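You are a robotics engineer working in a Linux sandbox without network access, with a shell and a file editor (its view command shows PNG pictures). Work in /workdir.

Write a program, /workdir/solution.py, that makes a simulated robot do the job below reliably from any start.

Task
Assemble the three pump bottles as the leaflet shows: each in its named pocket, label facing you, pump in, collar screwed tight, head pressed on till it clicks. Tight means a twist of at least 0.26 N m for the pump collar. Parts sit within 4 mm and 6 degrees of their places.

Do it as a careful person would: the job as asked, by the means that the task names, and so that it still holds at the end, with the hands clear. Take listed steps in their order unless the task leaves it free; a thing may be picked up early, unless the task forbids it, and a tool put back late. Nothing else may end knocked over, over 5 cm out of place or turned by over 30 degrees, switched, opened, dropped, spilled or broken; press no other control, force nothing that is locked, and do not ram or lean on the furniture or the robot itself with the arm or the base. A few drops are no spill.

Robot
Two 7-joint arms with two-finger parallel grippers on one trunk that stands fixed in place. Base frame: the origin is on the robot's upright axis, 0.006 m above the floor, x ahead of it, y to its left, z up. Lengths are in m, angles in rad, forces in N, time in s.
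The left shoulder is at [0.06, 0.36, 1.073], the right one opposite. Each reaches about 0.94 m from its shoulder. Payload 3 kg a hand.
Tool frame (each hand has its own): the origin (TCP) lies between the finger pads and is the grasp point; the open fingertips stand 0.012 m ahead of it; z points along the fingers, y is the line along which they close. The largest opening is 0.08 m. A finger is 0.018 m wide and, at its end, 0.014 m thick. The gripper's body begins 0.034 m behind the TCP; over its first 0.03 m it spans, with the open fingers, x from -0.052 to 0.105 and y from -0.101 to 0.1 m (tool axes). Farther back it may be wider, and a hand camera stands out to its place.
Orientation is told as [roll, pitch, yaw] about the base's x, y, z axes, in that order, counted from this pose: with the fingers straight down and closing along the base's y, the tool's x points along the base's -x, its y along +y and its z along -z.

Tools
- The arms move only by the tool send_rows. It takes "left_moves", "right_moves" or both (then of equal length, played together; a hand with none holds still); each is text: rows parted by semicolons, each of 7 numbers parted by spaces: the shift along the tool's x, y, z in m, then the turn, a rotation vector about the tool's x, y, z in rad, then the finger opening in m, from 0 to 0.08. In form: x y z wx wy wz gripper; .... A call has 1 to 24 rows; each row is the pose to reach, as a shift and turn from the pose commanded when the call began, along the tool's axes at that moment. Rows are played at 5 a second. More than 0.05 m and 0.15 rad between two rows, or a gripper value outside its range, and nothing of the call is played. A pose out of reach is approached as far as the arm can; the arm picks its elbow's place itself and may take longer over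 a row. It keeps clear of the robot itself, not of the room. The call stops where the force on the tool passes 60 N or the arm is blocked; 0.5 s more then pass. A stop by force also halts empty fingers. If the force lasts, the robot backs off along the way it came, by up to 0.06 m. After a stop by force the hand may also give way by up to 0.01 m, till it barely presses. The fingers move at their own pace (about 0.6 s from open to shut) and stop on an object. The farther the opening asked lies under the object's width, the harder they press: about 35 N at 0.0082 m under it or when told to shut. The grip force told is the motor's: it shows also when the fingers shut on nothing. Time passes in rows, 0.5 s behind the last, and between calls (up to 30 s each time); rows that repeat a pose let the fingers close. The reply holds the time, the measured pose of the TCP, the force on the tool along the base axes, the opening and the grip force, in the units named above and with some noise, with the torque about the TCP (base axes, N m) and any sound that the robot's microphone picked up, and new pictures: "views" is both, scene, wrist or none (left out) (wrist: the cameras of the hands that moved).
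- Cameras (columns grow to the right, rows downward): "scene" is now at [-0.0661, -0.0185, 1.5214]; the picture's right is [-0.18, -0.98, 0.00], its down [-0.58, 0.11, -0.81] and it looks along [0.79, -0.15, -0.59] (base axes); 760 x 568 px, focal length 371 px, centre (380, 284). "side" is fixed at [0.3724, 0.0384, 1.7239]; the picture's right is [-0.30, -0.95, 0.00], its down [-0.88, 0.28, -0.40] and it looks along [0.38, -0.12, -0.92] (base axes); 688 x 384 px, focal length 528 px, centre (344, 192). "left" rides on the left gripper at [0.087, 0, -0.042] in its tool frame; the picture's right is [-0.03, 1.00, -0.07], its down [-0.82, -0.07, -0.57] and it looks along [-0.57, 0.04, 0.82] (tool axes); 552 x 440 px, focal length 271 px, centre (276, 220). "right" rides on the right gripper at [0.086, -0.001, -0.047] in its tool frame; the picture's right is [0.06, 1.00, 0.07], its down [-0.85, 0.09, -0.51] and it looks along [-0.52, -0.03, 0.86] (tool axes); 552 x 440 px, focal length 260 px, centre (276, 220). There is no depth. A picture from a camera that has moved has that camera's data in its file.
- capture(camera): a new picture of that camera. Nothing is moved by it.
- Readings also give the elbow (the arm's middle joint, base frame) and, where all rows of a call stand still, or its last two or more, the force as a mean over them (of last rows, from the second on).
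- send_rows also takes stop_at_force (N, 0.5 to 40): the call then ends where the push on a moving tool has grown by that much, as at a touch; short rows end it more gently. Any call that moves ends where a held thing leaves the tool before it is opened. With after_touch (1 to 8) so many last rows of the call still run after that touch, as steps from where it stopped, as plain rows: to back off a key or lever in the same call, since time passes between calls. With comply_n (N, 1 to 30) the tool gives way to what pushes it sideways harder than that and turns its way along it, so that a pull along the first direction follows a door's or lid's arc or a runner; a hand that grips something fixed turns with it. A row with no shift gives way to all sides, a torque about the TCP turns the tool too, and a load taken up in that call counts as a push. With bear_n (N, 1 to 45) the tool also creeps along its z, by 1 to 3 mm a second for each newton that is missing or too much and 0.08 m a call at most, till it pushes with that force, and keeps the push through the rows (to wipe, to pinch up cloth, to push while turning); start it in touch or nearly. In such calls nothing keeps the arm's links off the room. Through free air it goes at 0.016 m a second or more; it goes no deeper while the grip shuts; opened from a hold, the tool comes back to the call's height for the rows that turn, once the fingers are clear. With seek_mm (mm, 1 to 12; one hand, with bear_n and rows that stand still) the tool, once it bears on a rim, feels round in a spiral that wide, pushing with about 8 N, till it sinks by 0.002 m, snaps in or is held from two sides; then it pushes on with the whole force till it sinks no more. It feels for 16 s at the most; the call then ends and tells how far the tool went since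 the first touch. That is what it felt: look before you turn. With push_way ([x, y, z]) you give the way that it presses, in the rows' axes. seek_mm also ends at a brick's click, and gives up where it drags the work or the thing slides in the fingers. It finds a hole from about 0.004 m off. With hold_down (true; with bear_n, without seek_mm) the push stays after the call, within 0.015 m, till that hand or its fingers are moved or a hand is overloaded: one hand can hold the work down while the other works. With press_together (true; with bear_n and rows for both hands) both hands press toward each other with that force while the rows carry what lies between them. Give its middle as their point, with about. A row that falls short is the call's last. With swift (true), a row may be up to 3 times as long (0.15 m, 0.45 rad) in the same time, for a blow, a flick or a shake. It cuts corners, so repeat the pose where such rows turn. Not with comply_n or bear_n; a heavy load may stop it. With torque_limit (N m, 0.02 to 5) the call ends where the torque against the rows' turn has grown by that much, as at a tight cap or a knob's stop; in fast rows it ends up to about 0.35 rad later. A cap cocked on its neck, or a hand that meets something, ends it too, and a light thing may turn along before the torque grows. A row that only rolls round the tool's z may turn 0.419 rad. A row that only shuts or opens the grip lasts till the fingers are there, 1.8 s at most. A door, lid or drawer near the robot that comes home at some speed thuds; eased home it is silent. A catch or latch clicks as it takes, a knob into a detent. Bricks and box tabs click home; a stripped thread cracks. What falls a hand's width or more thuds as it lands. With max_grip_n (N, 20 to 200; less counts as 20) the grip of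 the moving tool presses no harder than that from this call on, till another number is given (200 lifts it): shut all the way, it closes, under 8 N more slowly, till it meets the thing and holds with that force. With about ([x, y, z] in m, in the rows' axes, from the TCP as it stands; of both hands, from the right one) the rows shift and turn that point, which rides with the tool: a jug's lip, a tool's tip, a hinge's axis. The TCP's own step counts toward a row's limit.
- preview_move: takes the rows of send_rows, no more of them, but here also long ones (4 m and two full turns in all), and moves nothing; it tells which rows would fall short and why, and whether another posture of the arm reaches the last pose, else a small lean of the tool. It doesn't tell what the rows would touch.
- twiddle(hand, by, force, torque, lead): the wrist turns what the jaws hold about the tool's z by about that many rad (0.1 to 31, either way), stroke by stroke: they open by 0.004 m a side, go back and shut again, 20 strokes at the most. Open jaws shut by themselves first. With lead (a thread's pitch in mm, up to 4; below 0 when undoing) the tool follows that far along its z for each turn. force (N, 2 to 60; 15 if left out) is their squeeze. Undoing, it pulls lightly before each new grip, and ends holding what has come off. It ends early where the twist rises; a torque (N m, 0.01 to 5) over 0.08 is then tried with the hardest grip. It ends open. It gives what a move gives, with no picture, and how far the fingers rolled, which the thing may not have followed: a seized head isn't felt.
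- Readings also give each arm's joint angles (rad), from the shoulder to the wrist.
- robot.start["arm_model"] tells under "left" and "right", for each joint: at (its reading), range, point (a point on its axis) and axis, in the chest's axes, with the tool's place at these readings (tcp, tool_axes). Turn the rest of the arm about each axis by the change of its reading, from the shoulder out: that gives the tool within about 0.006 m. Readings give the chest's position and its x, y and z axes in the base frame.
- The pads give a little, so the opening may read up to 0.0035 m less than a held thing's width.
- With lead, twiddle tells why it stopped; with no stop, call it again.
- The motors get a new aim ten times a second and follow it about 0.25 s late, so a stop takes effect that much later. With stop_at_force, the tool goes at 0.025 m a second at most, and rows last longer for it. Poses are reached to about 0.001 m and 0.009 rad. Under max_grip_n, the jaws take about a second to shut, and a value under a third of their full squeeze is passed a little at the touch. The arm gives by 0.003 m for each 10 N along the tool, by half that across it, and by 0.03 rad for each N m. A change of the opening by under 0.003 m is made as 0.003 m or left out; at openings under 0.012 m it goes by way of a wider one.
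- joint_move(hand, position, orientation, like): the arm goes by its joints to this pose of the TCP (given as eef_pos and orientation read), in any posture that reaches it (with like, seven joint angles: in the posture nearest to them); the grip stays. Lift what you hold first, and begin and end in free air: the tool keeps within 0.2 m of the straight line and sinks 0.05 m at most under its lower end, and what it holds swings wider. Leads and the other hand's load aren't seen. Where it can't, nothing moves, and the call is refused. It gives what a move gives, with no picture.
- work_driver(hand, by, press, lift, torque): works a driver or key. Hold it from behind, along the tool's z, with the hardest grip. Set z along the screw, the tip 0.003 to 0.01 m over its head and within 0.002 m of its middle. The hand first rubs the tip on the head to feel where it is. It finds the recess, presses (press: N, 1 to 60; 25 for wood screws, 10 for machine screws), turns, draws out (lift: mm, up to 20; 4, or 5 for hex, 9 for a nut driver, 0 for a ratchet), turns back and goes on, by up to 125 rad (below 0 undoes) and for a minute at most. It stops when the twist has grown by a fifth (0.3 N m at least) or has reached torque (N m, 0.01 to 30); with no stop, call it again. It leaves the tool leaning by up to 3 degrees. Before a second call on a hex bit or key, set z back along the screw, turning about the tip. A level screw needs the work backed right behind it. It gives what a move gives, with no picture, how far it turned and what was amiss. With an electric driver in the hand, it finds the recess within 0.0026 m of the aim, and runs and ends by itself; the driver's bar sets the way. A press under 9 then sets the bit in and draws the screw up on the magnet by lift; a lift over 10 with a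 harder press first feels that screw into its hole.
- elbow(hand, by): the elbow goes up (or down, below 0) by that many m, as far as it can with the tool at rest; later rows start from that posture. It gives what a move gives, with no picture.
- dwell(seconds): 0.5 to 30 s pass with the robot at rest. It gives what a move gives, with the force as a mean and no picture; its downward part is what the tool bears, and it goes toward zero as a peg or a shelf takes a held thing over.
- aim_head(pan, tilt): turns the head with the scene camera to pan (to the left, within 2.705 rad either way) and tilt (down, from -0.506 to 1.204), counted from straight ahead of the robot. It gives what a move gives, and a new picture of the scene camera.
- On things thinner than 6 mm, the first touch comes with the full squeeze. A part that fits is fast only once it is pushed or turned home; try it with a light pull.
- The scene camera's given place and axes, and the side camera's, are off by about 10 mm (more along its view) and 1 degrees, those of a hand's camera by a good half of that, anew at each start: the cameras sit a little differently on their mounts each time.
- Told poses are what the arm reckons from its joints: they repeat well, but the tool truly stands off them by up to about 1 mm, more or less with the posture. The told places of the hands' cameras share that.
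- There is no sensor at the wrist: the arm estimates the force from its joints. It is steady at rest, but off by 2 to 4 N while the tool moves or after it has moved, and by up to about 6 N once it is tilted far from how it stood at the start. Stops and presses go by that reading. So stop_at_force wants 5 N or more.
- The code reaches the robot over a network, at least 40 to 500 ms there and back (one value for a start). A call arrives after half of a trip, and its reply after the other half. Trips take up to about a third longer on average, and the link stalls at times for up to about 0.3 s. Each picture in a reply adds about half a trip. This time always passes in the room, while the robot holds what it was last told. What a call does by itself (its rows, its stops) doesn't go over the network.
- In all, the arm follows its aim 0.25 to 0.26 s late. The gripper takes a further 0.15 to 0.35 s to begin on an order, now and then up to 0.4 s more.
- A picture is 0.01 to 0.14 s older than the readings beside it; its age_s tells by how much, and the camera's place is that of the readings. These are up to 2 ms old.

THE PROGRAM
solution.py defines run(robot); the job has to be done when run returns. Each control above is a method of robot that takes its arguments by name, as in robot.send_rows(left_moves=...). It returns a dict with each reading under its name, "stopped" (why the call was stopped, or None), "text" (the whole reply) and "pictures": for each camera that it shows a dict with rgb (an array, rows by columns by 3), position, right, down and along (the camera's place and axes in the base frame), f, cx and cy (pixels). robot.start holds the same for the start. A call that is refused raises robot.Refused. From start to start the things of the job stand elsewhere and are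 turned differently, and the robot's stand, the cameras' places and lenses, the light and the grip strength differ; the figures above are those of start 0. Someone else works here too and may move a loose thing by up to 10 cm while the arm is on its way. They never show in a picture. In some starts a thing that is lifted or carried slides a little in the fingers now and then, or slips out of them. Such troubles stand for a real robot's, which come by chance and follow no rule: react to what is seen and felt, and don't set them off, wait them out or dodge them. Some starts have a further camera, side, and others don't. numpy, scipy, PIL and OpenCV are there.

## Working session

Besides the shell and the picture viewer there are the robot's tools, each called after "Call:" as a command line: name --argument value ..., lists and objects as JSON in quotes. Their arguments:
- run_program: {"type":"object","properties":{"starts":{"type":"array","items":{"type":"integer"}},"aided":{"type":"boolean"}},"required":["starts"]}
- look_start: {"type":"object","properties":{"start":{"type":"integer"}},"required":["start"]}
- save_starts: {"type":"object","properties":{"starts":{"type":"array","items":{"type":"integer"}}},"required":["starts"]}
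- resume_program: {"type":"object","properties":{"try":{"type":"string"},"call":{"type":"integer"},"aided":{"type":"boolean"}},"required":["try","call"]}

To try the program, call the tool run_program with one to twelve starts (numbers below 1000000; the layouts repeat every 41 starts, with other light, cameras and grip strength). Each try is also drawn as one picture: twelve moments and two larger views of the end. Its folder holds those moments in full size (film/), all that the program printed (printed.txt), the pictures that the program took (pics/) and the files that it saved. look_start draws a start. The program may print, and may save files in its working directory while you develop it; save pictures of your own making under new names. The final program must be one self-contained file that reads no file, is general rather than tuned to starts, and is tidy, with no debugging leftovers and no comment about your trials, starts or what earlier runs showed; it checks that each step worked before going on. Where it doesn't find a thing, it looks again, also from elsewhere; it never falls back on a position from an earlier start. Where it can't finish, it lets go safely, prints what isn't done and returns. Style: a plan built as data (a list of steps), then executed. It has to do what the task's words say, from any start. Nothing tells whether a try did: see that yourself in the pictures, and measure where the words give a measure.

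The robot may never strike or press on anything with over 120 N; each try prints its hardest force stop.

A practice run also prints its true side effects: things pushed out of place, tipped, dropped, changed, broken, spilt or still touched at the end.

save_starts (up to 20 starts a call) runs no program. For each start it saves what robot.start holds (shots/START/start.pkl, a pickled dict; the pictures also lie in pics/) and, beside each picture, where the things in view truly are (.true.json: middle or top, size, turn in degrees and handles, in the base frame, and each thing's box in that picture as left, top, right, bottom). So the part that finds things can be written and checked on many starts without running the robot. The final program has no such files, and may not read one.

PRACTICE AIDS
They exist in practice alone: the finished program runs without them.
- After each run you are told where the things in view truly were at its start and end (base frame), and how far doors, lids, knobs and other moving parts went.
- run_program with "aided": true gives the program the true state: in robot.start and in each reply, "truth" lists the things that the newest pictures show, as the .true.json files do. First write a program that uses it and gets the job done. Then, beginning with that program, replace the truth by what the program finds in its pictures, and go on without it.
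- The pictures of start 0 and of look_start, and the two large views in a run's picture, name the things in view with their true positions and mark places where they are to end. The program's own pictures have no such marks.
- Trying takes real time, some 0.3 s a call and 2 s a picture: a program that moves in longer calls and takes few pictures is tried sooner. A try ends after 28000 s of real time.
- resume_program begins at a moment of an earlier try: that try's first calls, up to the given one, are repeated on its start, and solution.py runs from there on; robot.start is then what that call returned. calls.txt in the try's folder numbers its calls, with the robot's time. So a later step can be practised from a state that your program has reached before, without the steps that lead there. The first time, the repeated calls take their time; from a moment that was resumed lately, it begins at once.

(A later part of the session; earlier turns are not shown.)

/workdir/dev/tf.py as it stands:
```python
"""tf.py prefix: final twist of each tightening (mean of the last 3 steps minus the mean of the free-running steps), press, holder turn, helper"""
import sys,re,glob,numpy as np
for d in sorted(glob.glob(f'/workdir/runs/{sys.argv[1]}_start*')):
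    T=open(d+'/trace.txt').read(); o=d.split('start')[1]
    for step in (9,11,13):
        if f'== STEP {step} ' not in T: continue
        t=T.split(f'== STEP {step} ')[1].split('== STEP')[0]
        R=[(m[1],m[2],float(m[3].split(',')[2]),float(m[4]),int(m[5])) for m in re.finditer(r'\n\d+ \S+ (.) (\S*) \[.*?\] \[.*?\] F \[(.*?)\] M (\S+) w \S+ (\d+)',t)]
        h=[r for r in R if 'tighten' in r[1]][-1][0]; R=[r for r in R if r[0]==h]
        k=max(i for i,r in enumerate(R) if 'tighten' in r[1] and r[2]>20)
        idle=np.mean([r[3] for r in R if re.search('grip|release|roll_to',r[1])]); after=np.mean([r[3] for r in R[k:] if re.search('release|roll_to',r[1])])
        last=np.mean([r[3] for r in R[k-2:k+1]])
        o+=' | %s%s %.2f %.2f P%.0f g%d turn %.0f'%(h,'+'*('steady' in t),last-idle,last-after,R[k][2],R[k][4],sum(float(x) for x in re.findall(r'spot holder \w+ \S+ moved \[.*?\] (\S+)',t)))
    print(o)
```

Call:
run_program --starts '[298,299,300,301,302,303,304,305,306,307,308,309]'

```text
start 298: the program ran to its end; ended at 938 s after 631 calls; force stops 0; side effects: none; picture: runs/060_start298/film.png
truly, at the start (base frame, m): stone bottle holder middle [0.84, 0.136, 0.751], turned 175.0 degrees; brown shampoo bottle middle [0.718, 0.484, 0.799], turned 71.0 degrees; pump with dip tube middle [0.824, -0.097, 0.822], turned 47.0 degrees; green conditioner bottle middle [0.766, 0.338, 0.799], turned -101.0 degrees; pump with dip tube middle [0.819, -0.177, 0.822], turned -83.0 degrees; blue body wash bottle middle [0.852, 0.401, 0.799], turned 62.0 degrees; pump with dip tube middle [0.814, -0.256, 0.822], turned -4.0 degrees; pump collar middle [0.763, -0.091, 0.746], turned -55.0 degrees; pump head middle [0.669, -0.066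, 0.749], turned -76.0 degrees; pump collar middle [0.752, -0.152, 0.746], turned -86.0 degrees; pump head middle [0.681, -0.154, 0.749], turned -86.0 degrees; pump collar middle [0.747, -0.275, 0.746], turned -52.0 degrees; pump head middle [0.675, -0.274, 0.749], turned 65.0 degrees; pump tray middle [0.75, -0.172, 0.796], turned -94.0 degrees
truly, at the end (base frame, m): stone bottle holder middle [0.692, 0.119, 0.751], turned -86.0 degrees; brown shampoo bottle middle [0.687, 0.208, 0.805], turned -87.0 degrees; pump with dip tube middle [0.699, 0.029, 0.828], turned 88.0 degrees; green conditioner bottle middle [0.693, 0.12, 0.805], turned -87.0 degrees; pump with dip tube middle [0.686, 0.208, 0.828], turned -28.0 degrees; blue body wash bottle middle [0.698, 0.029, 0.805], turned -86.0 degrees; pump with dip tube middle [0.693, 0.12, 0.828], turned 45.0 degrees; pump collar middle [0.698, 0.029, 0.863], turned -69.0 degrees; pump head middle [0.685, 0.028, 0.907], turned -87.0 degrees; pump collar middle [0.693, 0.12, 0.863], turned -115.0 degrees; pump head middle [0.673, 0.207, 0.907], turned -87.0 degrees; pump collar middle [0.687, 0.208, 0.863], turned -131.0 degrees; pump head middle [0.679, 0.119, 0.907], turned -87.0 degrees
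The three bottles are assembled.
clock 937.7 calls 631 cpu 105

start 299: the program ran to its end; ended at 1091 s after 723 calls; force stops 0; side effects: none; picture: runs/060_start299/film.png
truly, at the start (base frame, m): stone bottle holder middle [0.727, 0.028, 0.767], turned 158.0 degrees; brown shampoo bottle middle [0.751, 0.363, 0.813], turned -38.0 degrees; pump with dip tube middle [0.771, -0.159, 0.834], turned 161.0 degrees; green conditioner bottle middle [0.657, 0.418, 0.813], turned 140.0 degrees; pump with dip tube middle [0.762, -0.235, 0.834], turned -33.0 degrees; blue body wash bottle middle [0.662, 0.303, 0.813], turned 41.0 degrees; pump with dip tube middle [0.752, -0.312, 0.834], turned -47.0 degrees; pump collar middle [0.705, -0.139, 0.762], turned -70.0 degrees; pump head middle [0.607, -0.149, 0.765], turned -44.0 degrees; pump collar middle [0.704, -0.225, 0.762], turned 139.0 degrees; pump head middle [0.607, -0.227, 0.765], turned 144.0 degrees; pump collar middle [0.678, -0.287, 0.762], turned 27.0 degrees; pump head middle [0.596, -0.309, 0.765], turned 64.0 degrees; pump tray middle [0.696, -0.227, 0.81], turned -97.0 degrees; bottle tray middle [0.711, 0.347, 0.756], turned -93.0 degrees
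truly, at the end (base frame, m): stone bottle holder middle [0.56, 0.074, 0.767], turned -91.0 degrees; brown shampoo bottle middle [0.561, 0.16, 0.818], turned -92.0 degrees; pump with dip tube middle [0.56, 0.074, 0.84], turned -179.0 degrees; green conditioner bottle middle [0.56, 0.074, 0.818], turned -91.0 degrees; pump with dip tube middle [0.561, 0.16, 0.84], turned 20.0 degrees; blue body wash bottle middle [0.559, -0.012, 0.818], turned -92.0 degrees; pump with dip tube middle [0.559, -0.013, 0.84], turned -20.0 degrees; pump collar middle [0.559, -0.012, 0.874], turned 157.0 degrees; pump head middle [0.547, 0.074, 0.916], turned -91.0 degrees; pump collar middle [0.56, 0.074, 0.874], turned 37.0 degrees; pump head middle [0.546, -0.013, 0.916], turned -91.0 degrees; pump collar middle [0.561, 0.16, 0.874], turned -78.0 degrees; pump head middle [0.548, 0.16, 0.916], turned -92.0 degrees
Trying to stand the middle bottle in its pocket: the label does not face the front.
Trying to put the right head on: the third head does not sit in its place.
The three bottles are assembled.
clock 1090.5 calls 723 cpu 102

start 300: the program ran to its end; ended at 1032 s after 644 calls; force stops 0; side effects: none; picture: runs/060_start300/film.png
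truly, at the start (base frame, m): stone bottle holder middle [0.792, 0.095, 0.752], turned -58.0 degrees; brown shampoo bottle middle [0.729, 0.331, 0.798], turned -98.0 degrees; pump with dip tube middle [0.726, -0.154, 0.819], turned 40.0 degrees; green conditioner bottle middle [0.734, 0.504, 0.798], turned -87.0 degrees; pump with dip tube middle [0.718, -0.229, 0.819], turned 39.0 degrees; blue body wash bottle middle [0.794, 0.446, 0.798], turned -74.0 degrees; pump with dip tube middle [0.71, -0.305, 0.819], turned 20.0 degrees; pump collar middle [0.674, -0.141, 0.748], turned -78.0 degrees; pump head middle [0.594, -0.167, 0.75], turned 81.0 degrees; pump collar middle [0.665, -0.222, 0.748], turned 57.0 degrees; pump head middle [0.567, -0.223, 0.75], turned -107.0 degrees; pump collar middle [0.65, -0.288, 0.748], turned 75.0 degrees; pump head middle [0.566, -0.303, 0.75], turned -91.0 degrees; pump tray middle [0.652, -0.222, 0.795], turned -96.0 degrees
truly, at the end (base frame, m): stone bottle holder middle [0.611, 0.092, 0.752], turned -92.0 degrees; brown shampoo bottle middle [0.616, 0.177, 0.803], turned -92.0 degrees; pump with dip tube middle [0.608, 0.007, 0.825], turned 40.0 degrees; green conditioner bottle middle [0.612, 0.092, 0.803], turned -93.0 degrees; pump with dip tube middle [0.616, 0.178, 0.825], turned 84.0 degrees; blue body wash bottle middle [0.608, 0.007, 0.803], turned -93.0 degrees; pump with dip tube middle [0.611, 0.092, 0.825], turned 61.0 degrees; pump collar middle [0.608, 0.007, 0.858], turned -167.0 degrees; pump head middle [0.595, 0.007, 0.9], turned -92.0 degrees; pump collar middle [0.612, 0.092, 0.858], turned -13.0 degrees; pump head middle [0.599, 0.092, 0.9], turned -92.0 degrees; pump collar middle [0.616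, 0.177, 0.858], turned 2.0 degrees; pump head middle [0.603, 0.178, 0.9], turned -92.0 degrees
The three bottles are assembled.
clock 1031.5 calls 644 cpu 100

start 301: the program ran to its end; ended at 840 s after 440 calls; force stops 0; side effects: none; picture: runs/060_start301/film.png
truly, at the start (base frame, m): stone bottle holder middle [0.782, 0.123, 0.764], turned 152.0 degrees; brown shampoo bottle middle [0.768, 0.413, 0.808], turned -58.0 degrees; pump with dip tube middle [0.702, -0.159, 0.829], turned -135.0 degrees; green conditioner bottle middle [0.763, 0.515, 0.808], turned -128.0 degrees; pump with dip tube middle [0.695, -0.233, 0.829], turned 97.0 degrees; blue body wash bottle middle [0.671, 0.439, 0.808], turned -174.0 degrees; pump with dip tube middle [0.688, -0.307, 0.829], turned 168.0 degrees; pump collar middle [0.648, -0.149, 0.76], turned -128.0 degrees; pump head middle [0.571, -0.136, 0.762], turned -76.0 degrees; pump collar middle [0.607, -0.23, 0.76], turned 102.0 degrees; pump head middle [0.554, -0.201, 0.762], turned -131.0 degrees; pump collar middle [0.635, -0.281, 0.76], turned 122.0 degrees; pump head middle [0.546, -0.283, 0.762], turned 43.0 degrees; pump tray middle [0.631, -0.227, 0.806], turned -95.0 degrees
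truly, at the end (base frame, m): stone bottle holder middle [0.613, 0.09, 0.764], turned -90.0 degrees; brown shampoo bottle middle [0.612, 0.173, 0.814], turned -90.0 degrees; pump with dip tube middle [0.614, 0.008, 0.835], turned -118.0 degrees; green conditioner bottle middle [0.614, 0.09, 0.814], turned -90.0 degrees; pump with dip tube middle [0.613, 0.173, 0.835], turned 135.0 degrees; blue body wash bottle middle [0.614, 0.008, 0.814], turned -90.0 degrees; pump with dip tube middle [0.614, 0.091, 0.835], turned -143.0 degrees; pump collar middle [0.614, 0.008, 0.867], turned -69.0 degrees; pump head middle [0.601, 0.091, 0.908], turned -90.0 degrees; pump collar middle [0.612, 0.173, 0.867], turned -95.0 degrees; pump head middle [0.6, 0.173, 0.908], turned -90.0 degrees; pump collar middle [0.614, 0.09, 0.867], turned -86.0 degrees; pump head middle [0.601, 0.008, 0.908], turned -90.0 degrees; pump tray middle [0.631, -0.227, 0.806], turned -95.0 degrees
The three bottles are assembled.
clock 840.0 calls 440 cpu 81

start 302: the program ran to its end; ended at 955 s after 656 calls; force stops 0; side effects: none; picture: runs/060_start302/film.png
truly, at the start (base frame, m): stone bottle holder middle [0.777, -0.041, 0.767], turned -174.0 degrees; brown shampoo bottle middle [0.758, 0.227, 0.811], turned 116.0 degrees; pump with dip tube middle [0.752, -0.181, 0.83], turned -140.0 degrees; green conditioner bottle middle [0.816, 0.362, 0.811], turned 59.0 degrees; pump with dip tube middle [0.765, -0.252, 0.83], turned -116.0 degrees; blue body wash bottle middle [0.711, 0.42, 0.811], turned 151.0 degrees; pump with dip tube middle [0.777, -0.322, 0.83], turned -65.0 degrees; pump collar middle [0.688, -0.173, 0.763], turned 6.0 degrees; pump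 head middle [0.641, -0.18, 0.765], turned -134.0 degrees; pump collar middle [0.711, -0.259, 0.763], turned 46.0 degrees; pump head middle [0.627, -0.25, 0.765], turned -111.0 degrees; pump collar middle [0.702, -0.313, 0.763], turned -46.0 degrees; pump head middle [0.627, -0.332, 0.765], turned -169.0 degrees; pump tray middle [0.703, -0.262, 0.807], turned -80.0 degrees; bottle tray middle [0.765, 0.338, 0.759], turned -75.0 degrees
truly, at the end (base frame, m): stone bottle holder middle [0.632, 0.033, 0.767], turned -93.0 degrees; brown shampoo bottle middle [0.637, 0.114, 0.815], turned -94.0 degrees; pump with dip tube middle [0.627, -0.047, 0.836], turned -120.0 degrees; green conditioner bottle middle [0.632, 0.034, 0.815], turned -94.0 degrees; pump with dip tube middle [0.637, 0.114, 0.836], turned -86.0 degrees; blue body wash bottle middle [0.627, -0.046, 0.815], turned -93.0 degrees; pump with dip tube middle [0.632, 0.033, 0.836], turned -47.0 degrees; pump collar middle [0.627, -0.046, 0.867], turned -43.0 degrees; pump head middle [0.62, 0.034, 0.907], turned -94.0 degrees; pump collar middle [0.632, 0.034, 0.867], turned -26.0 degrees; pump head middle [0.625, 0.115, 0.907], turned -94.0 degrees; pump collar middle [0.637, 0.114, 0.867], turned -145.0 degrees; pump head middle [0.615, -0.046, 0.907], turned -93.0 degrees
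Trying to stand the right bottle in its pocket: the label does not face the front.
The three bottles are assembled.
clock 954.8 calls 656 cpu 82

start 303: the program ran to its end; ended at 914 s after 616 calls; force stops 0; side effects: none; picture: runs/060_start303/film.png
truly, at the start (base frame, m): stone bottle holder middle [0.804, 0.108, 0.757], turned -138.0 degrees; brown shampoo bottle middle [0.801, 0.445, 0.802], turned -150.0 degrees; pump with dip tube middle [0.816, -0.152, 0.823], turned 116.0 degrees; green conditioner bottle middle [0.681, 0.462, 0.802], turned 175.0 degrees; pump with dip tube middle [0.796, -0.224, 0.823], turned 42.0 degrees; blue body wash bottle middle [0.738, 0.346, 0.802], turned 50.0 degrees; pump with dip tube middle [0.777, -0.296, 0.823], turned -23.0 degrees; pump collar middle [0.739, -0.124, 0.752], turned -67.0 degrees; pump head middle [0.658, -0.128, 0.755], turned -14.0 degrees; pump collar middle [0.717, -0.224, 0.752], turned -153.0 degrees; pump head middle [0.68, -0.187, 0.755], turned -9.0 degrees; pump collar middle [0.712, -0.279, 0.752], turned -143.0 degrees; pump head middle [0.653, -0.284, 0.755], turned 79.0 degrees; pump tray middle [0.734, -0.207, 0.799], turned -105.0 degrees
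truly, at the end (base frame, m): stone bottle holder middle [0.634, 0.113, 0.757], turned -90.0 degrees; brown shampoo bottle middle [0.634, 0.196, 0.807], turned -90.0 degrees; pump with dip tube middle [0.634, 0.03, 0.829], turned 130.0 degrees; green conditioner bottle middle [0.635, 0.113, 0.807], turned -90.0 degrees; pump with dip tube middle [0.634, 0.197, 0.829], turned 103.0 degrees; blue body wash bottle middle [0.634, 0.03, 0.807], turned -90.0 degrees; pump with dip tube middle [0.635, 0.113, 0.829], turned 25.0 degrees; pump collar middle [0.634, 0.196, 0.861], turned -92.0 degrees; pump head middle [0.621, 0.029, 0.902], turned -90.0 degrees; pump collar middle [0.635, 0.113, 0.861], turned -136.0 degrees; pump head middle [0.621, 0.197, 0.903], turned -90.0 degrees; pump collar middle [0.634, 0.03, 0.861], turned 175.0 degrees; pump head middle [0.622, 0.113, 0.902], turned -92.0 degrees
Trying to put the left head on: the first head does not sit in its place.
The three bottles are assembled.
clock 914.2 calls 616 cpu 94

start 304: the program ran to its end; ended at 1314 s after 886 calls; force stops 0; side effects: none; picture: runs/060_start304/film.png
truly, at the start (base frame, m): stone bottle holder middle [0.791, 0.058, 0.751], turned 19.0 degrees; brown shampoo bottle middle [0.69, 0.295, 0.793], turned 68.0 degrees; pump with dip tube middle [0.706, -0.123, 0.813], turned 105.0 degrees; green conditioner bottle middle [0.715, 0.458, 0.793], turned 116.0 degrees; pump with dip tube middle [0.705, -0.194, 0.813], turned -172.0 degrees; blue body wash bottle middle [0.817, 0.368, 0.793], turned -155.0 degrees; pump with dip tube middle [0.704, -0.264, 0.813], turned 18.0 degrees; pump collar middle [0.639, -0.13, 0.747], turned 11.0 degrees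; pump head middle [0.576, -0.103, 0.749], turned 90.0 degrees; pump collar middle [0.621, -0.181, 0.747], turned -45.0 degrees; pump head middle [0.569, -0.189, 0.749], turned -150.0 degrees; pump collar middle [0.65, -0.255, 0.747], turned 164.0 degrees; pump head middle [0.57, -0.249, 0.749], turned 122.0 degrees; pump tray middle [0.644, -0.193, 0.79], turned -91.0 degrees; bottle tray middle [0.763, 0.363, 0.742], turned -94.0 degrees
truly, at the end (base frame, m): stone bottle holder middle [0.644, 0.089, 0.751], turned -97.0 degrees; brown shampoo bottle middle [0.653, 0.166, 0.798], turned -97.0 degrees; pump with dip tube middle [0.644, 0.088, 0.818], turned 114.0 degrees; green conditioner bottle middle [0.645, 0.088, 0.798], turned -97.0 degrees; pump with dip tube middle [0.653, 0.166, 0.818], turned -127.0 degrees; blue body wash bottle middle [0.636, 0.01, 0.798], turned -97.0 degrees; pump with dip tube middle [0.636, 0.01, 0.818], turned 42.0 degrees; pump collar middle [0.645, 0.088, 0.849], turned -105.0 degrees; pump head middle [0.624, 0.011, 0.887], turned -96.0 degrees; pump collar middle [0.653, 0.166, 0.849], turned -171.0 degrees; pump head middle [0.641, 0.167, 0.888], turned -96.0 degrees; pump collar middle [0.636, 0.01, 0.849], turned 40.0 degrees; pump head middle [0.632, 0.089, 0.888], turned -96.0 degrees
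Trying to set the holder with its name plates to the front: the holder slipped out of the fingers.
Trying to screw the right collar tight: the holder turns along.
Trying to put the right head on: the fingers did not close on the first head.
Trying to put the right head on: the first head does not go onto the stem and is taken anew.
Trying to put the right head on: the first head does not sit in its place.
The three bottles are assembled.
clock 1314.3 calls 886 cpu 143

start 305: the program ran to its end; ended at 913 s after 567 calls; force stops 0; side effects: none; picture: runs/060_start305/film.png
truly, at the start (base frame, m): stone bottle holder middle [0.731, 0.157, 0.755], turned -3.0 degrees; brown shampoo bottle middle [0.669, 0.452, 0.797], turned 12.0 degrees; pump with dip tube middle [0.779, -0.047, 0.816], turned 1.0 degrees; green conditioner bottle middle [0.752, 0.373, 0.797], turned -18.0 degrees; pump with dip tube middle [0.79, -0.116, 0.816], turned 18.0 degrees; blue body wash bottle middle [0.653, 0.323, 0.797], turned -66.0 degrees; pump with dip tube middle [0.802, -0.184, 0.816], turned -77.0 degrees; pump collar middle [0.706, -0.034, 0.751], turned 81.0 degrees; pump head middle [0.631, -0.063, 0.753], turned -33.0 degrees; pump collar middle [0.728, -0.142, 0.751], turned 131.0 degrees; pump head middle [0.66, -0.14, 0.753], turned 7.0 degrees; pump collar middle [0.737, -0.218, 0.751], turned 55.0 degrees; pump head middle [0.661, -0.22, 0.753], turned 36.0 degrees; pump tray middle [0.731, -0.126, 0.794], turned -80.0 degrees; bottle tray middle [0.725, 0.379, 0.746], turned -96.0 degrees
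truly, at the end (base frame, m): stone bottle holder middle [0.57, 0.114, 0.755], turned -89.0 degrees; brown shampoo bottle middle [0.568, 0.192, 0.801], turned -89.0 degrees; pump with dip tube middle [0.573, 0.037, 0.822], turned 19.0 degrees; green conditioner bottle middle [0.57, 0.114, 0.801], turned -89.0 degrees; pump with dip tube middle [0.568, 0.191, 0.822], turned 44.0 degrees; blue body wash bottle middle [0.573, 0.036, 0.801], turned -89.0 degrees; pump with dip tube middle [0.57, 0.113, 0.822], turned -52.0 degrees; pump collar middle [0.573, 0.036, 0.852], turned 107.0 degrees; pump head middle [0.561, 0.036, 0.89], turned -88.0 degrees; pump collar middle [0.568, 0.192, 0.852], turned 131.0 degrees; pump head middle [0.556, 0.191, 0.89], turned -88.0 degrees; pump collar middle [0.57, 0.114, 0.852], turned 7.0 degrees; pump head middle [0.559, 0.113, 0.89], turned -89.0 degrees
Trying to lay the right collar on: the left hand did not get to its place (it fell short).
Trying to put the middle head on: the fingers met something on their way to the third head.
The three bottles are assembled.
clock 912.5 calls 567 cpu 96

start 306: the program ran to its end; ended at 1052 s after 576 calls; force stops 0; side effects: none; picture: runs/060_start306/film.png
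truly, at the start (base frame, m): stone bottle holder middle [0.751, 0.191, 0.762], turned -1.0 degrees; brown shampoo bottle middle [0.608, 0.553, 0.806], turned -5.0 degrees; pump with dip tube middle [0.725, -0.032, 0.825], turned 85.0 degrees; green conditioner bottle middle [0.732, 0.458, 0.806], turned 15.0 degrees; pump with dip tube middle [0.747, -0.1, 0.825], turned -1.0 degrees; blue body wash bottle middle [0.685, 0.367, 0.806], turned 126.0 degrees; pump with dip tube middle [0.768, -0.169, 0.825], turned 63.0 degrees; pump collar middle [0.677, -0.043, 0.758], turned 10.0 degrees; pump head middle [0.611, -0.059, 0.761], turned 92.0 degrees; pump collar middle [0.7, -0.12, 0.758], turned 161.0 degrees; pump head middle [0.618, -0.119, 0.761], turned -121.0 degrees; pump collar middle [0.702, -0.201, 0.758], turned -38.0 degrees; pump head middle [0.627, -0.203, 0.761], turned 64.0 degrees; pump tray middle [0.687, -0.119, 0.803], turned -72.0 degrees; bottle tray middle [0.688, 0.466, 0.753], turned -77.0 degrees
truly, at the end (base frame, m): stone bottle holder middle [0.582, 0.141, 0.762], turned -87.0 degrees; brown shampoo bottle middle [0.577, 0.221, 0.81], turned -87.0 degrees; pump with dip tube middle [0.577, 0.22, 0.831], turned 99.0 degrees; green conditioner bottle middle [0.582, 0.141, 0.81], turned -87.0 degrees; pump with dip tube middle [0.582, 0.141, 0.831], turned 25.0 degrees; blue body wash bottle middle [0.587, 0.061, 0.81], turned -86.0 degrees; pump with dip tube middle [0.587, 0.061, 0.831], turned 90.0 degrees; pump collar middle [0.587, 0.061, 0.862], turned 8.0 degrees; pump head middle [0.57, 0.141, 0.902], turned -86.0 degrees; pump collar middle [0.582, 0.141, 0.862], turned 39.0 degrees; pump head middle [0.564, 0.219,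 0.902], turned -86.0 degrees; pump collar middle [0.577, 0.221, 0.862], turned -91.0 degrees; pump head middle [0.574, 0.06, 0.902], turned -87.0 degrees; bottle tray middle [0.688, 0.466, 0.753], turned -77.0 degrees
The three bottles are assembled.
clock 1051.9 calls 576 cpu 94

start 307: the program ran to its end; ended at 898 s after 546 calls; force stops 0; side effects: none; picture: runs/060_start307/film.png
truly, at the start (base frame, m): stone bottle holder middle [0.759, 0.101, 0.754], turned 2.0 degrees; brown shampoo bottle middle [0.825, 0.486, 0.801], turned 104.0 degrees; pump with dip tube middle [0.753, -0.138, 0.824], turned -31.0 degrees; green conditioner bottle middle [0.797, 0.383, 0.801], turned -126.0 degrees; pump with dip tube middle [0.743, -0.217, 0.824], turned 18.0 degrees; blue body wash bottle middle [0.726, 0.531, 0.801], turned -120.0 degrees; pump with dip tube middle [0.732, -0.296, 0.824], turned 14.0 degrees; pump collar middle [0.695, -0.141, 0.749], turned -86.0 degrees; pump head middle [0.599, -0.113, 0.752], turned 4.0 degrees; pump collar middle [0.663, -0.203, 0.749], turned 149.0 degrees; pump head middle [0.615, -0.172, 0.752], turned -77.0 degrees; pump collar middle [0.654, -0.285, 0.749], turned 94.0 degrees; pump head middle [0.597, -0.254, 0.752], turned 73.0 degrees; pump tray middle [0.674, -0.208, 0.798], turned -98.0 degrees
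truly, at the end (base frame, m): stone bottle holder middle [0.614, 0.111, 0.754], turned -92.0 degrees; brown shampoo bottle middle [0.617, 0.2, 0.807], turned -93.0 degrees; pump with dip tube middle [0.613, 0.111, 0.83], turned -13.0 degrees; green conditioner bottle middle [0.613, 0.112, 0.807], turned -92.0 degrees; pump with dip tube middle [0.617, 0.2, 0.83], turned 59.0 degrees; blue body wash bottle middle [0.611, 0.022, 0.807], turned -92.0 degrees; pump with dip tube middle [0.61, 0.021, 0.83], turned 48.0 degrees; pump collar middle [0.611, 0.022, 0.865], turned -50.0 degrees; pump head middle [0.597, 0.022, 0.909], turned -92.0 degrees; pump collar middle [0.613, 0.112, 0.865], turned -161.0 degrees; pump head middle [0.603, 0.201, 0.909], turned -94.0 degrees; pump collar middle [0.617, 0.2, 0.865], turned 152.0 degrees; pump head middle [0.6, 0.112, 0.909], turned -93.0 degrees
The three bottles are assembled.
clock 897.6 calls 546 cpu 84

start 308: the program ran to its end; ended at 972 s after 561 calls; force stops 0; side effects: none; picture: runs/060_start308/film.png
truly, at the start (base frame, m): stone bottle holder middle [0.802, 0.031, 0.758], turned 172.0 degrees; brown shampoo bottle middle [0.712, 0.442, 0.801], turned 97.0 degrees; pump with dip tube middle [0.829, -0.237, 0.822], turned -117.0 degrees; green conditioner bottle middle [0.792, 0.344, 0.801], turned -12.0 degrees; pump with dip tube middle [0.81, -0.307, 0.822], turned -173.0 degrees; blue body wash bottle middle [0.746, 0.248, 0.801], turned 106.0 degrees; pump with dip tube middle [0.791, -0.378, 0.822], turned -169.0 degrees; pump collar middle [0.784, -0.206, 0.753], turned -11.0 degrees; pump head middle [0.689, -0.182, 0.756], turned -24.0 degrees; pump collar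 middle [0.751, -0.272, 0.753], turned 119.0 degrees; pump head middle [0.697, -0.289, 0.756], turned -154.0 degrees; pump collar middle [0.74, -0.357, 0.753], turned 113.0 degrees; pump head middle [0.648, -0.341, 0.756], turned -49.0 degrees; bottle tray middle [0.764, 0.345, 0.748], turned -82.0 degrees; pump tray middle [0.749, -0.291, 0.799], turned -105.0 degrees
truly, at the end (base frame, m): stone bottle holder middle [0.662, 0.018, 0.758], turned -89.0 degrees; brown shampoo bottle middle [0.661, 0.1, 0.806], turned -90.0 degrees; pump with dip tube middle [0.662, -0.063, 0.828], turned -90.0 degrees; green conditioner bottle middle [0.662, 0.019, 0.806], turned -89.0 degrees; pump with dip tube middle [0.662, 0.019, 0.828], turned -129.0 degrees; blue body wash bottle middle [0.663, -0.063, 0.806], turned -90.0 degrees; pump with dip tube middle [0.661, 0.1, 0.828], turned -122.0 degrees; pump collar middle [0.663, -0.063, 0.859], turned 31.0 degrees; pump head middle [0.65, -0.063, 0.9], turned -89.0 degrees; pump collar middle [0.661, 0.1, 0.859], turned 155.0 degrees; pump head middle [0.648, 0.1, 0.9], turned -89.0 degrees; pump collar middle [0.662, 0.019, 0.859], turned 165.0 degrees; pump head middle [0.65, 0.019, 0.9], turned -89.0 degrees
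The three bottles are assembled.
clock 972.0 calls 561 cpu 80

start 309: the program ran to its end; ended at 997 s after 625 calls; force stops 1, the hardest at 60 N; side effects: none; picture: runs/060_start309/film.png
truly, at the start (base frame, m): stone bottle holder middle [0.77, 0.094, 0.763], turned 156.0 degrees; brown shampoo bottle middle [0.672, 0.365, 0.806], turned 147.0 degrees; pump with dip tube middle [0.718, -0.161, 0.825], turned 152.0 degrees; green conditioner bottle middle [0.779, 0.393, 0.806], turned 129.0 degrees; pump with dip tube middle [0.734, -0.23, 0.825], turned 109.0 degrees; blue body wash bottle middle [0.729, 0.499, 0.806], turned -130.0 degrees; pump with dip tube middle [0.749, -0.298, 0.825], turned 133.0 degrees; pump collar middle [0.644, -0.162, 0.759], turned 18.0 degrees; pump head middle [0.582, -0.171, 0.761], turned 177.0 degrees; pump collar middle [0.682, -0.257, 0.759], turned -130.0 degrees; pump head middle [0.604, -0.27, 0.761], turned 108.0 degrees; pump collar middle [0.663, -0.321, 0.759], turned -16.0 degrees; pump head middle [0.626, -0.348, 0.761], turned 19.0 degrees; pump tray middle [0.674, -0.243, 0.802], turned -78.0 degrees; bottle tray middle [0.741, 0.397, 0.754], turned -110.0 degrees
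truly, at the end (base frame, m): stone bottle holder middle [0.638, 0.062, 0.763], turned -92.0 degrees; brown shampoo bottle middle [0.641, 0.141, 0.81], turned -93.0 degrees; pump with dip tube middle [0.641, 0.141, 0.831], turned 179.0 degrees; green conditioner bottle middle [0.637, 0.062, 0.81], turned -92.0 degrees; pump with dip tube middle [0.637, 0.062, 0.831], turned 141.0 degrees; blue body wash bottle middle [0.634, -0.016, 0.81], turned -92.0 degrees; pump with dip tube middle [0.634, -0.017, 0.831], turned 146.0 degrees; pump collar middle [0.637, 0.062, 0.861], turned -12.0 degrees; pump head middle [0.622, -0.016, 0.9], turned -92.0 degrees; pump collar middle [0.634, -0.016, 0.861], turned -156.0 degrees; pump head middle [0.629, 0.141, 0.9], turned -91.0 degrees; pump collar middle [0.641, 0.141, 0.861], turned -37.0 degrees; pump head middle [0.625, 0.062, 0.9], turned -93.0 degrees
Trying to stand the middle bottle in its pocket: the label does not face the front.
The three bottles are assembled.
clock 997.2 calls 625 cpu 96
```

```bash
cd /workdir && ls && python dev/tf.py 060; cat build.sh; cat tr.sh; cat t2.sh
```

```text
build.sh
dev
pics
resume.sh
runs
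shots
solution.py
src
start0
t2.sh
tr.sh
view
298 | l 0.52 0.57 P40 g64 turn -1 | l 0.59 0.54 P38 g65 turn -0 | r 0.52 0.53 P36 g65 turn -0
299 | r 0.50 0.51 P40 g53 turn -1 | r 0.52 0.63 P34 g52 turn -0 | r 0.59 0.51 P40 g53 turn -0
300 | r 0.54 0.57 P38 g59 turn 0 | r 0.55 0.61 P40 g58 turn -1 | r 0.56 0.49 P41 g56 turn -1
301 | r 0.53 0.61 P39 g66 turn 0 | r 0.61 0.53 P35 g65 turn 1 | l 0.57 0.57 P40 g66 turn 1
302 | r 0.58 0.61 P36 g59 turn 0 | r 0.53 0.51 P39 g59 turn -0 | r 0.50 0.50 P41 g59 turn -1
303 | l 0.52 0.52 P38 g39 turn 0 | r 0.50 0.53 P36 g36 turn 0 | r 0.52 0.57 P36 g38 turn 0
304 | l 0.52 0.50 P39 g45 turn -2 | r 0.55 0.42 P38 g45 turn -3 | r+ 0.74 0.77 P34 g44 turn -8
305 | r 0.58 0.54 P39 g48 turn -1 | r 0.47 0.51 P39 g48 turn -0 | l 0.54 0.53 P39 g47 turn -0
306 | r 0.46 0.55 P40 g66 turn -0 | l 0.51 0.57 P39 g68 turn -0 | r 0.49 0.35 P41 g68 turn -0
307 | l 0.40 0.38 P40 g60 turn -0 | r 0.55 0.64 P38 g65 turn -1 | r 0.52 0.54 P40 g64 turn -5
308 | r 0.52 0.57 P39 g49 turn 0 | r 0.48 0.46 P36 g50 turn -1 | r 0.51 0.48 P41 g50 turn -0
309 | r 0.56 0.54 P35 g37 turn -0 | l 0.54 0.53 P37 g37 turn -1 | r 0.52 0.62 P38 g37 turn -1
#!/bin/bash
cd /workdir; cat src/*.py > solution.py; [ "$1" = final ] || cat dev/trace.py >> solution.py; python -c "import solution"
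#!/bin/bash
# tr.sh start step [nsteps] [all]
d=$(ls -d /workdir/runs/*_start$1 2>/dev/null| tail -1); [ -d /workdir/runs/$1 ] && d=/workdir/runs/$1
F="travel\|park\|PIC\|\.move\|release\|plan \|\.roll"; [ -n "$4" ] && F="zzz"
sed -n "/== STEP $2 /,/== STEP $(($2+${3:-1})) /p" $d/trace.txt | sed 's/the [a-z]* tool went since the first touch//; s/stopped in row [0-9]* ([a-z]* hand)//; s/; the commanded pose.*//; s/, / /g; s/  */ /g; s/ [0-9.]*s$//' | awk '/PIC/{p=$1} /^ (spot|inhand)/{$0=p $0} {print}' | grep -v "$F" | cut -c1-210
#!/bin/bash
# t2.sh start pattern before after [nth]
d=$(ls -d /workdir/runs/*_start$1 2>/dev/null| tail -1); [ -d /workdir/runs/$1 ] && d=/workdir/runs/$1
n=$(grep -n -E "$2" $d/trace.txt | sed -n "${5:-1}p" | cut -d: -f1)
sed -n "$((n-$3)),$((n+$4))p" $d/trace.txt | sed -E 's/the [a-z]* tool went since the first touch//; s/stopped in row ([0-9]*) \([a-z]* hand\)/row \1/; s/; the commanded pose.*//; s/,//g; s/  +/ /g; s/ [0-9.]*s$//; s/^([0-9]+) [0-9.]+ ([lr]) [a-z_]*\./\1 \2 /; s/(\[| |-)0\./\1./g' | cut -c1-190
```

```bash
cd /workdir && cat src/70_job.py
```

```text
# ---------------------------------------------------------------- the steps of the job

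STROKE, FREE_THREAD = 2.35, 10.0
LEAST_TWIST, TIGHT_ENOUGH, TIGHT = 0.26, 0.40, 0.48
STIFFNESS = 3600
SEAT_HEIGHTS = {"pump": BOTTLE_TOP, "collar": BOTTLE_TOP - COLLAR_LOOSE, "head": BOTTLE_TOP + STEM_TOP - HEAD_DEPTH}


def neck_height(bottle):
    """How high the TCP is over a bottle's foot when the fingers hold its collar, with the palm clear of the stem."""
    return (BOTTLE_TOP + STEM_TOP) * bottle.scale - 0.029


class Job(Hands):
    def __init__(self, robot):
        super().__init__(robot)
        self.viewpoints = itertools.cycle([(0, 0, 0), (0.04, 0.05, -0.04), (-0.03, -0.05, 0.03), (0.06, -0.03, 0.02)])
        self.chosen, self.turned, self.holder_slides = {}, dict.fromkeys(ROW, 0.0), False

    def survey(self):
        bench = self.bench = Bench()
        offset, views = next(self.viewpoints), []
        for arm, sides in ((self.right, (-0.05, -0.3)), (self.left, (0.18, 0.45))):
            arm.balance, arm.mount_error, arm.opening = None, np.zeros(6), WIDE_OPEN
            for side in sides:
                self.travel(arm, tool_pose(np.add((0.62, side, 1.1), offset), lean=-0.15))
                views.append(arm.picture())
        views.sort(key=lambda view: view.eye[1])
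        bench.find_holder(views)
        bench.find_parts(views[2:], views[:2])
        bench.map_table(views)
        bottles = [thing for thing in bench.things if thing.kind == "bottle"]
        among_bottles = np.mean([bottle.at for bottle in bottles], axis=0) + 0.06 * Z
        views += self.look(among_bottles, (-1.1, 0, 1.1), arms=[self.left])
        views += self.look(bench.holder.at, (0.5,), arms=[self.right])
        views += self.look(bench.tray.at + 0.06 * Z, yaw_of(bench.tray.pose) + np.array([2.4, 1.5]), 0.25,
                           arms=[self.right])
        bench.calibrate(views, 0.03)
        bench.map_table(views)
        bench.set_height(self.touch_table(), views)
        bench.bottle_spots = np.array([bottle.at for bottle in bottles])
        for thing in (bench.holder, *bottles):
            self.find_front(thing, views)

    def touch_table(self):
        """The table's height, from a light touch of the shut fingers on a bare spot."""
        bench, arm = self.bench, self.right
        spots = GROUND[bench.room > 0.03][::5] + bench.table * Z
        for spot in spots[np.argsort(norm(spots - bench.holder.at + 0.15 * X + 0.1 * Y))]:
            tool = tool_pose(spot + FINGERTIP * Z)
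            if path_cost(bench, arm, rising(shifted(tool, 0.012 * Z), 0.05), 0, ()) < 0.15:
                arm.opening = 0.0
                self.travel(arm, shifted(tool, 0.06 * Z))
                arm.feel(shifted(tool, 0.02 * Z))
                if arm.feel(shifted(tool, -0.012 * Z), force=6, step=0.002) and arm.is_at(tool, 0.008):
                    arm.send([STILL] * 6, bear_n=7)
                    height = arm.pose[2, 3] - FINGERTIP
                    arm.move(shifted(tool, HOVER * Z))
                    return height
                break
        raise Trouble("the table was not felt where it is seen")

    def face_holder(self):
        bench = self.bench
        place = next((place for place in holder_places(bench, self.left, self.right)[:40]
                      if plan_transfer(bench, self.arms, bench.holder, Seat(None, place))), None)
        if place is None:
            raise Trouble("there is no room to turn the holder")
        if place is not bench.holder.pose:
            self.bring(bench.holder, Seat(None, place))
        views = self.look_from_front(bench.holder.at)
        bench.holder.lost = not bench.spot(bench.holder, views)
        evidence, bench.order = bench.read_plates(views)
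        if bench.holder.lost or evidence[0] <= 0:
            self.find(bench.holder)
            raise Trouble("the name plates are not to be seen in front")

    def look_from_front(self, target, azimuths=(0,)):
        return self.look(target, np.add(azimuths, wrap(yaw_of(self.bench.holder.pose) - FACING_ROBOT)), pitch=0.75)

    def bring(self, part, seat, stopovers=2):
        """Get a part onto its seat, if need be by way of other places."""
        if seat.support and part.lost and apart(part.pose, seat.pose) < 0.02:
            part.rests_on = seat.support
            if not self.sits(part, seat, self.look_from_front(seat.pose[:3, 3], (0.5, -0.5))):
                part.rests_on = None
        if seat.support and part.rests_on is seat.support:
            return
        try:
            self.take(part, seat)
            self.deliver()
        except OutOfReach:
            stop = stopovers and part.shape.tip and plan_stopover(self.bench, self.arms, part, seat)
            if not stop:
                raise
            was_lying = part.lying
            self.take(part, stop)
            self.deliver()
            part.lost = was_lying
            self.bring(part, seat, stopovers - 1)

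    def bottle_at(self, place):
        return self.bench.named(f"{self.bench.order[ROW.index(place)]} bottle")

    def seat_bottle(self, place):
        bench, bottle = self.bench, self.bottle_at(place)
        self.bring(bottle, Seat(bench.holder, bench.pocket(place)))
        views = self.look_from_front(bottle.at + 0.05 * Z)
        bench.spot(bench.holder, views)
        self.find_front(bottle, views)
        if abs(yaw_of(inverse(bench.holder.pose) @ bottle.pose)) > 0.1:
            bottle.rests_on = None
            raise Trouble("the label does not face the front")

    def seat_for(self, kind, place):
        return Seat(self.bottle_at(place), pose(self.bench.scale * SEAT_HEIGHTS[kind] * Z))

    def mount(self, kind, place):
        """Put the handiest loose part of a kind on a bottle."""
        bench, seat = self.bench, self.seat_for(kind, place)
        part = self.chosen.get((kind, place))
        if part is None or not (part.lost or part.rests_on is seat.support):
            self.chosen[kind, place] = None
            costs = {part: getattr(plan_transfer(bench, self.arms, part, seat), "cost", np.inf)
                     for part in bench.things if part.kind == kind and part not in self.chosen.values()}
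            part = self.chosen[kind, place] = min(costs, key=costs.get)
            if kind == "collar" and costs[part] > AWKWARD:
                with contextlib.suppress(OutOfReach):
                    self.rake(part, place)
                self.deliver()
        self.bring(part, seat)

    def rake(self, collar, place):
        """Draw a collar away from the rack with the tube of a pump."""
        bench, pump = self.bench, self.chosen["pump", place]
        goal = rake_goal(bench, self.arms, collar, self.seat_for("collar", place))
        plan_rake(bench, self.right, inverse(tool_pose(PUMP_GRIP * Z)), collar, goal)
        arm = self.take(pump, self.seat_for("pump", place), [self.right])
        outside, over, *stroke = plan_rake(bench, arm, arm.held_pose, collar, goal)
        self.travel(arm, outside)
        arm.move(over, step=0.015)
        view, planned = arm.picture(), collar.at - pump.to_base(-TUBE_LENGTH * Z)
        bench.spot_in_hand(arm, view)
        if bench.spot(collar, [view]):
            change = collar.at - pump.to_base(-TUBE_LENGTH * Z) - planned
            arm.settle(shifted(over, change))
            arm.move(*(shifted(corner, change) for corner in stroke), step=0.006)
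        arm.move(outside, step=0.015)
        collar.pose, collar.failed_grips = pose(goal), ()
        collar.lost = not bench.spot(collar, [arm.picture()])

    def reach_neck(self, arm, bottle, yaw, lean=0.0):
        """Bring the open fingers around the neck of a bottle in the holder; returns their pose."""
        bench, height = self.bench, neck_height(bottle)
        arm.opening = COLLAR_WIDTH * bench.scale + 0.01
        self.travel(arm, tool_pose(bottle.at + (height + 0.055) * Z, yaw, lean))
        view = arm.picture()
        bench.holder.lost = not (bench.spot(bench.holder, [view]) and bench.spot(bottle, [view]))
        if bench.holder.lost:
            raise Trouble("the holder is not where it was")
        tool = tool_pose(bottle.at + height * Z, yaw, lean)
        arm.settle(shifted(tool, 0.05 * Z))
        arm.reach(tool, bottle.name)
        return tool

    def steady(self, place):
        """Hold an outer bottle with the hand on its side, leaning away from the other hand, if there is room."""
        bench, bottle, arm = self.bench, self.bottle_at(place), self.arms[place > 0]
        attitude = yaw_of(bench.holder.pose) - FACING_ROBOT - 1.15 * arm.sign, 0.5
        path = rising(tool_pose(bottle.at + neck_height(bottle) * Z, *attitude), HOVER)
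        if path_cost(bench, arm, path, 0.06, (bottle, *bench.load(bottle))) < 3:
            self.reach_neck(arm, bottle, *attitude)
            arm.grip((COLLAR_WIDTH if self.turned[place] else NECK_WIDTH) * bench.scale, bottle.name)
            arm.steadying = True

    def screw_collar(self, place):
        bench, bottle, collar = self.bench, self.bottle_at(place), self.chosen["collar", place]
        sunk = min(COLLAR_LOOSE + THREAD_PITCH * self.turned[place] / (2 * np.pi), COLLAR_TIGHT)
        collar.pose = bottle.pose @ pose(bench.scale * (BOTTLE_TOP - sunk) * Z)
        if place and self.holder_slides:
            self.steady(-place)
        free = [arm for arm in self.arms if not arm.steadying]
        neck, front = bottle.at + neck_height(bottle) * Z, yaw_of(bench.holder.pose) - FACING_ROBOT
        sweeps = {arm: front - arm.sign * np.pi / 2 + np.linspace(STROKE, -STROKE, 5) / 2 for arm in free}
        arm = min(free, key=lambda arm: 0.3 * arm.is_at(arm.home)
                  + max(arm.strain(tool_pose(neck, yaw)) for yaw in sweeps[arm]))
        start, idle = self.reach_neck(arm, bottle, sweeps[arm][0]), [arm.twist]
        for _ in range(12):
            arm.grip(COLLAR_WIDTH * bench.scale, collar.name)
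            idle.append(arm.twist)
            self.turned[place] += STROKE
            if self.turned[place] < FREE_THREAD:
                tight = self.run_down(arm, idle)
            else:
                tight = self.tighten(arm, np.median(idle), watch=len(free) > 1)
            arm.release()
            arm.roll_to(start)
            if tight:
                self.let_go(arm, collar, Seat(bottle, pose(bench.scale * (BOTTLE_TOP - COLLAR_TIGHT) * Z)))
                self.back_off()
                return
        raise Trouble("the collar does not get tight")

    @staticmethod
    def run_down(arm, idle):
        """One brisk stroke along the free part of the thread."""
        rows = [((0.002 + THREAD_PITCH * turn / (2 * np.pi)) * Z, turn * Z) for turn in np.linspace(0, STROKE, 9)]
        arm.send([*rows, (rows[-1][0] - rows[0][0], rows[-1][1])], torque_limit=0.6)
        idle.append(arm.twist)

    def tighten(self, arm, idle, watch):
        """Turn in small steps, bearing down so that the holder stays; tells whether the twist reached its measure.

        A watched holder that is seen to turn along is borne down on harder, and turned back in the end.
        """
        holder = self.bench.holder
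        turned, twists, stops, drags, placed = 0, [0] * 6, 0, 0, holder.pose
        bearing_down = [(press / STIFFNESS * Z, 0 * Z) for press in (15, 25, 35)]
        arm.send(bearing_down)
        while turned < STROKE and drags < 2 and np.mean(twists[-3:]) < TIGHT and np.mean(twists[-6:]) < TIGHT_ENOUGH:
            seated = drags or np.mean(twists[-4:]) > 0.15 or np.mean(twists[-2:]) > 0.15 or twists[-1] > 0.22
            press = min(40, arm.reading("finger_force")) + 8 * drags if seated else 27
            missing = press - arm.reading("ft_force")[2]
            step = 0.1 if not seated else 0.035 if missing < 7 else 0.01
            if arm.send([(np.clip(missing / STIFFNESS, -0.004, 0.004) * Z, step * Z)]):
                stops += 1
                if stops > 2 or arm.send(bearing_down):
                    raise Trouble("the hand was stopped on the collar")
            turned += step
            twists.append(arm.twist - idle)
            if watch and len(twists) % 3 == 0:
                drags += self.holder_drag(arm, holder.pose) > 0.05
        arm.send([(0 * Z, -0.015 * Z)] * 5, bear_n=1)
        dragged = watch and self.holder_drag(arm, placed)
        if dragged > 0.06:
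            arm.send([(0 * Z, -turn * Z) for turn in np.linspace(0, dragged + 0.03, 10)])
            self.bench.move(holder, placed)
            known, self.holder_slides = self.holder_slides, True
            if not known and np.mean(twists[-3:]) < TIGHT:
                raise Trouble("the holder turns along")
        return turned < STROKE and np.mean(twists[-3:]) > LEAST_TWIST

    def holder_drag(self, arm, since):
        """How far a new picture shows the holder turned along from an earlier pose."""
        self.bench.spot(self.bench.holder, [arm.picture()], least=0)
        return -yaw_of(inverse(since) @ self.bench.holder.pose)

    def press_head(self, place):
        """Press a head home and level with the shut fingertips, and feel its height."""
        bench, head, seat = self.bench, self.chosen["head", place], self.seat_for("head", place)
        top = seat.pose[:3, 3] + (HEAD_TOP * bench.scale + FINGERTIP) * Z
        ways = [(arm, tool_pose(top, yaw_of(seat.pose) - FACING_ROBOT, lean)) for arm in self.arms for lean in LEANS]
        arm, tool = min(ways, key=lambda way: strain_cost(way[0].strain(shifted(way[1], 0.03 * Z)))
                        + way[0].is_at(way[0].home) + 30 * tilt_of(way[1] @ FINGERS_DOWN))
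        arm.opening = 0.0
        self.travel(arm, shifted(tool, 0.03 * Z))
        arm.move(shifted(tool, 0.012 * Z), step=0.01)
        for step in (0.002, 0.003):
            arm.feel(shifted(tool, -0.004 * Z))
            arm.shove(step)
            proud = arm.pose[2, 3] - top[2]
            if proud < 0.003:
                break
        arm.move(shifted(tool, 0.03 * Z), step=0.01)
        if abs(proud) > 0.003 or not self.sits(head, seat, [arm.picture()]):
            raise Trouble("the head does not go home")

    def aim_spout(self, place):
        """Turn a head on its stem, if its spout does not point to the front."""
        head, seat, size = self.chosen["head", place], self.seat_for("head", place), self.bench.scale
        tool = tool_pose(HEAD_GRIP * size * Z, -FACING_ROBOT)
        for _ in range(3):
            if abs(yaw_of(inverse(seat.pose) @ head.pose)) < 0.05:
                return
            arm = min(self.arms, key=lambda arm: arm.strain(seat.pose @ tool) + 0.3 * arm.is_at(arm.home))
            arm.opening = HEAD_WIDTH * size + 0.012
            self.travel(arm, shifted(head.pose @ tool, 0.04 * Z))
            arm.reach(head.pose @ tool, head.name)
            arm.grip(HEAD_WIDTH * size, head.name)
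            arm.move(seat.pose @ tool)
            self.let_go(arm, head, seat)
        raise Trouble("the spout does not turn to the front")

    def inspect(self):
        """See the whole set from two sides: the spouts in front, and every part in its place."""
        bench = self.bench
        views = self.look_from_front(bench.holder.at + 0.09 * Z, (0.5, -0.5))
        if not bench.spot(bench.holder, views):
            self.find(bench.holder)
            raise Trouble("the holder is not where it was")
        for place in ROW:
            head, seat = self.chosen["head", place], self.seat_for("head", place)
            if self.sits(head, seat, views) and abs(yaw_of(inverse(seat.pose) @ head.pose)) > 0.07:
                self.aim_spout(place)
                raise Trouble("a spout had to be turned")
        for part in bench.load(bench.holder):
            seen = fitted(part, part.pose, views, bench.things, FLOATING)
            if part.shape is not PUMP and (seen.agreement < SEEN or norm(seen.at - part.at) > 0.004):
                raise Trouble(f"the {part.name} does not sit as it should")


@dataclass(frozen=True)
class Step:
    what: str
    action: object
    arguments: tuple = ()
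    any_order: bool = False


POCKETS = dict(zip(ROW, ("left", "middle", "right")))
PLAN = [Step("look over the table", Job.survey),
        Step("set the holder with its name plates to the front", Job.face_holder),
        *(Step(f"stand the {POCKETS[place]} bottle in its pocket", Job.seat_bottle, (place,), any_order=True)
          for place in ROW[::-1]),
        *(Step(f"put the {POCKETS[place]} pump in", Job.mount, ("pump", place)) for place in ROW),
        *(step for place in ROW for step in (
            Step(f"lay the {POCKETS[place]} collar on", Job.mount, ("collar", place)),
            Step(f"screw the {POCKETS[place]} collar tight", Job.screw_collar, (place,)))),
        *(step for place in ROW for step in (
            Step(f"put the {POCKETS[place]} head on", Job.mount, ("head", place)),
            Step(f"press the {POCKETS[place]} head home", Job.press_head, (place,)),
            Step(f"point the {POCKETS[place]} spout to the front", Job.aim_spout, (place,)))),
        Step("check the finished set", Job.inspect)]
ATTEMPTS = 5


def carry_out(job, step):
    """Try a step, and again after a trouble; tells whether it was done."""
    for _ in range(ATTEMPTS):
        try:
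            job.catch_up()
            step.action(job, *step.arguments)
            job.left.wary = job.right.wary = False
            return True
        except Trouble as trouble:
            print(f"Trying to {step.what}: {trouble}.")
            job.back_off()
    return False


def run(robot):
    job, undone = Job(robot), list(PLAN)
    while undone:
        due = list(itertools.takewhile(lambda step: step.any_order, undone)) or undone[:1]
        done = next((step for step in due if carry_out(job, step)), None)
        if done is None:
            break
        undone.remove(done)
    job.withdraw()
    print(f"Not done: {'; '.join(step.what for step in undone)}." if undone else "The three bottles are assembled.")
```

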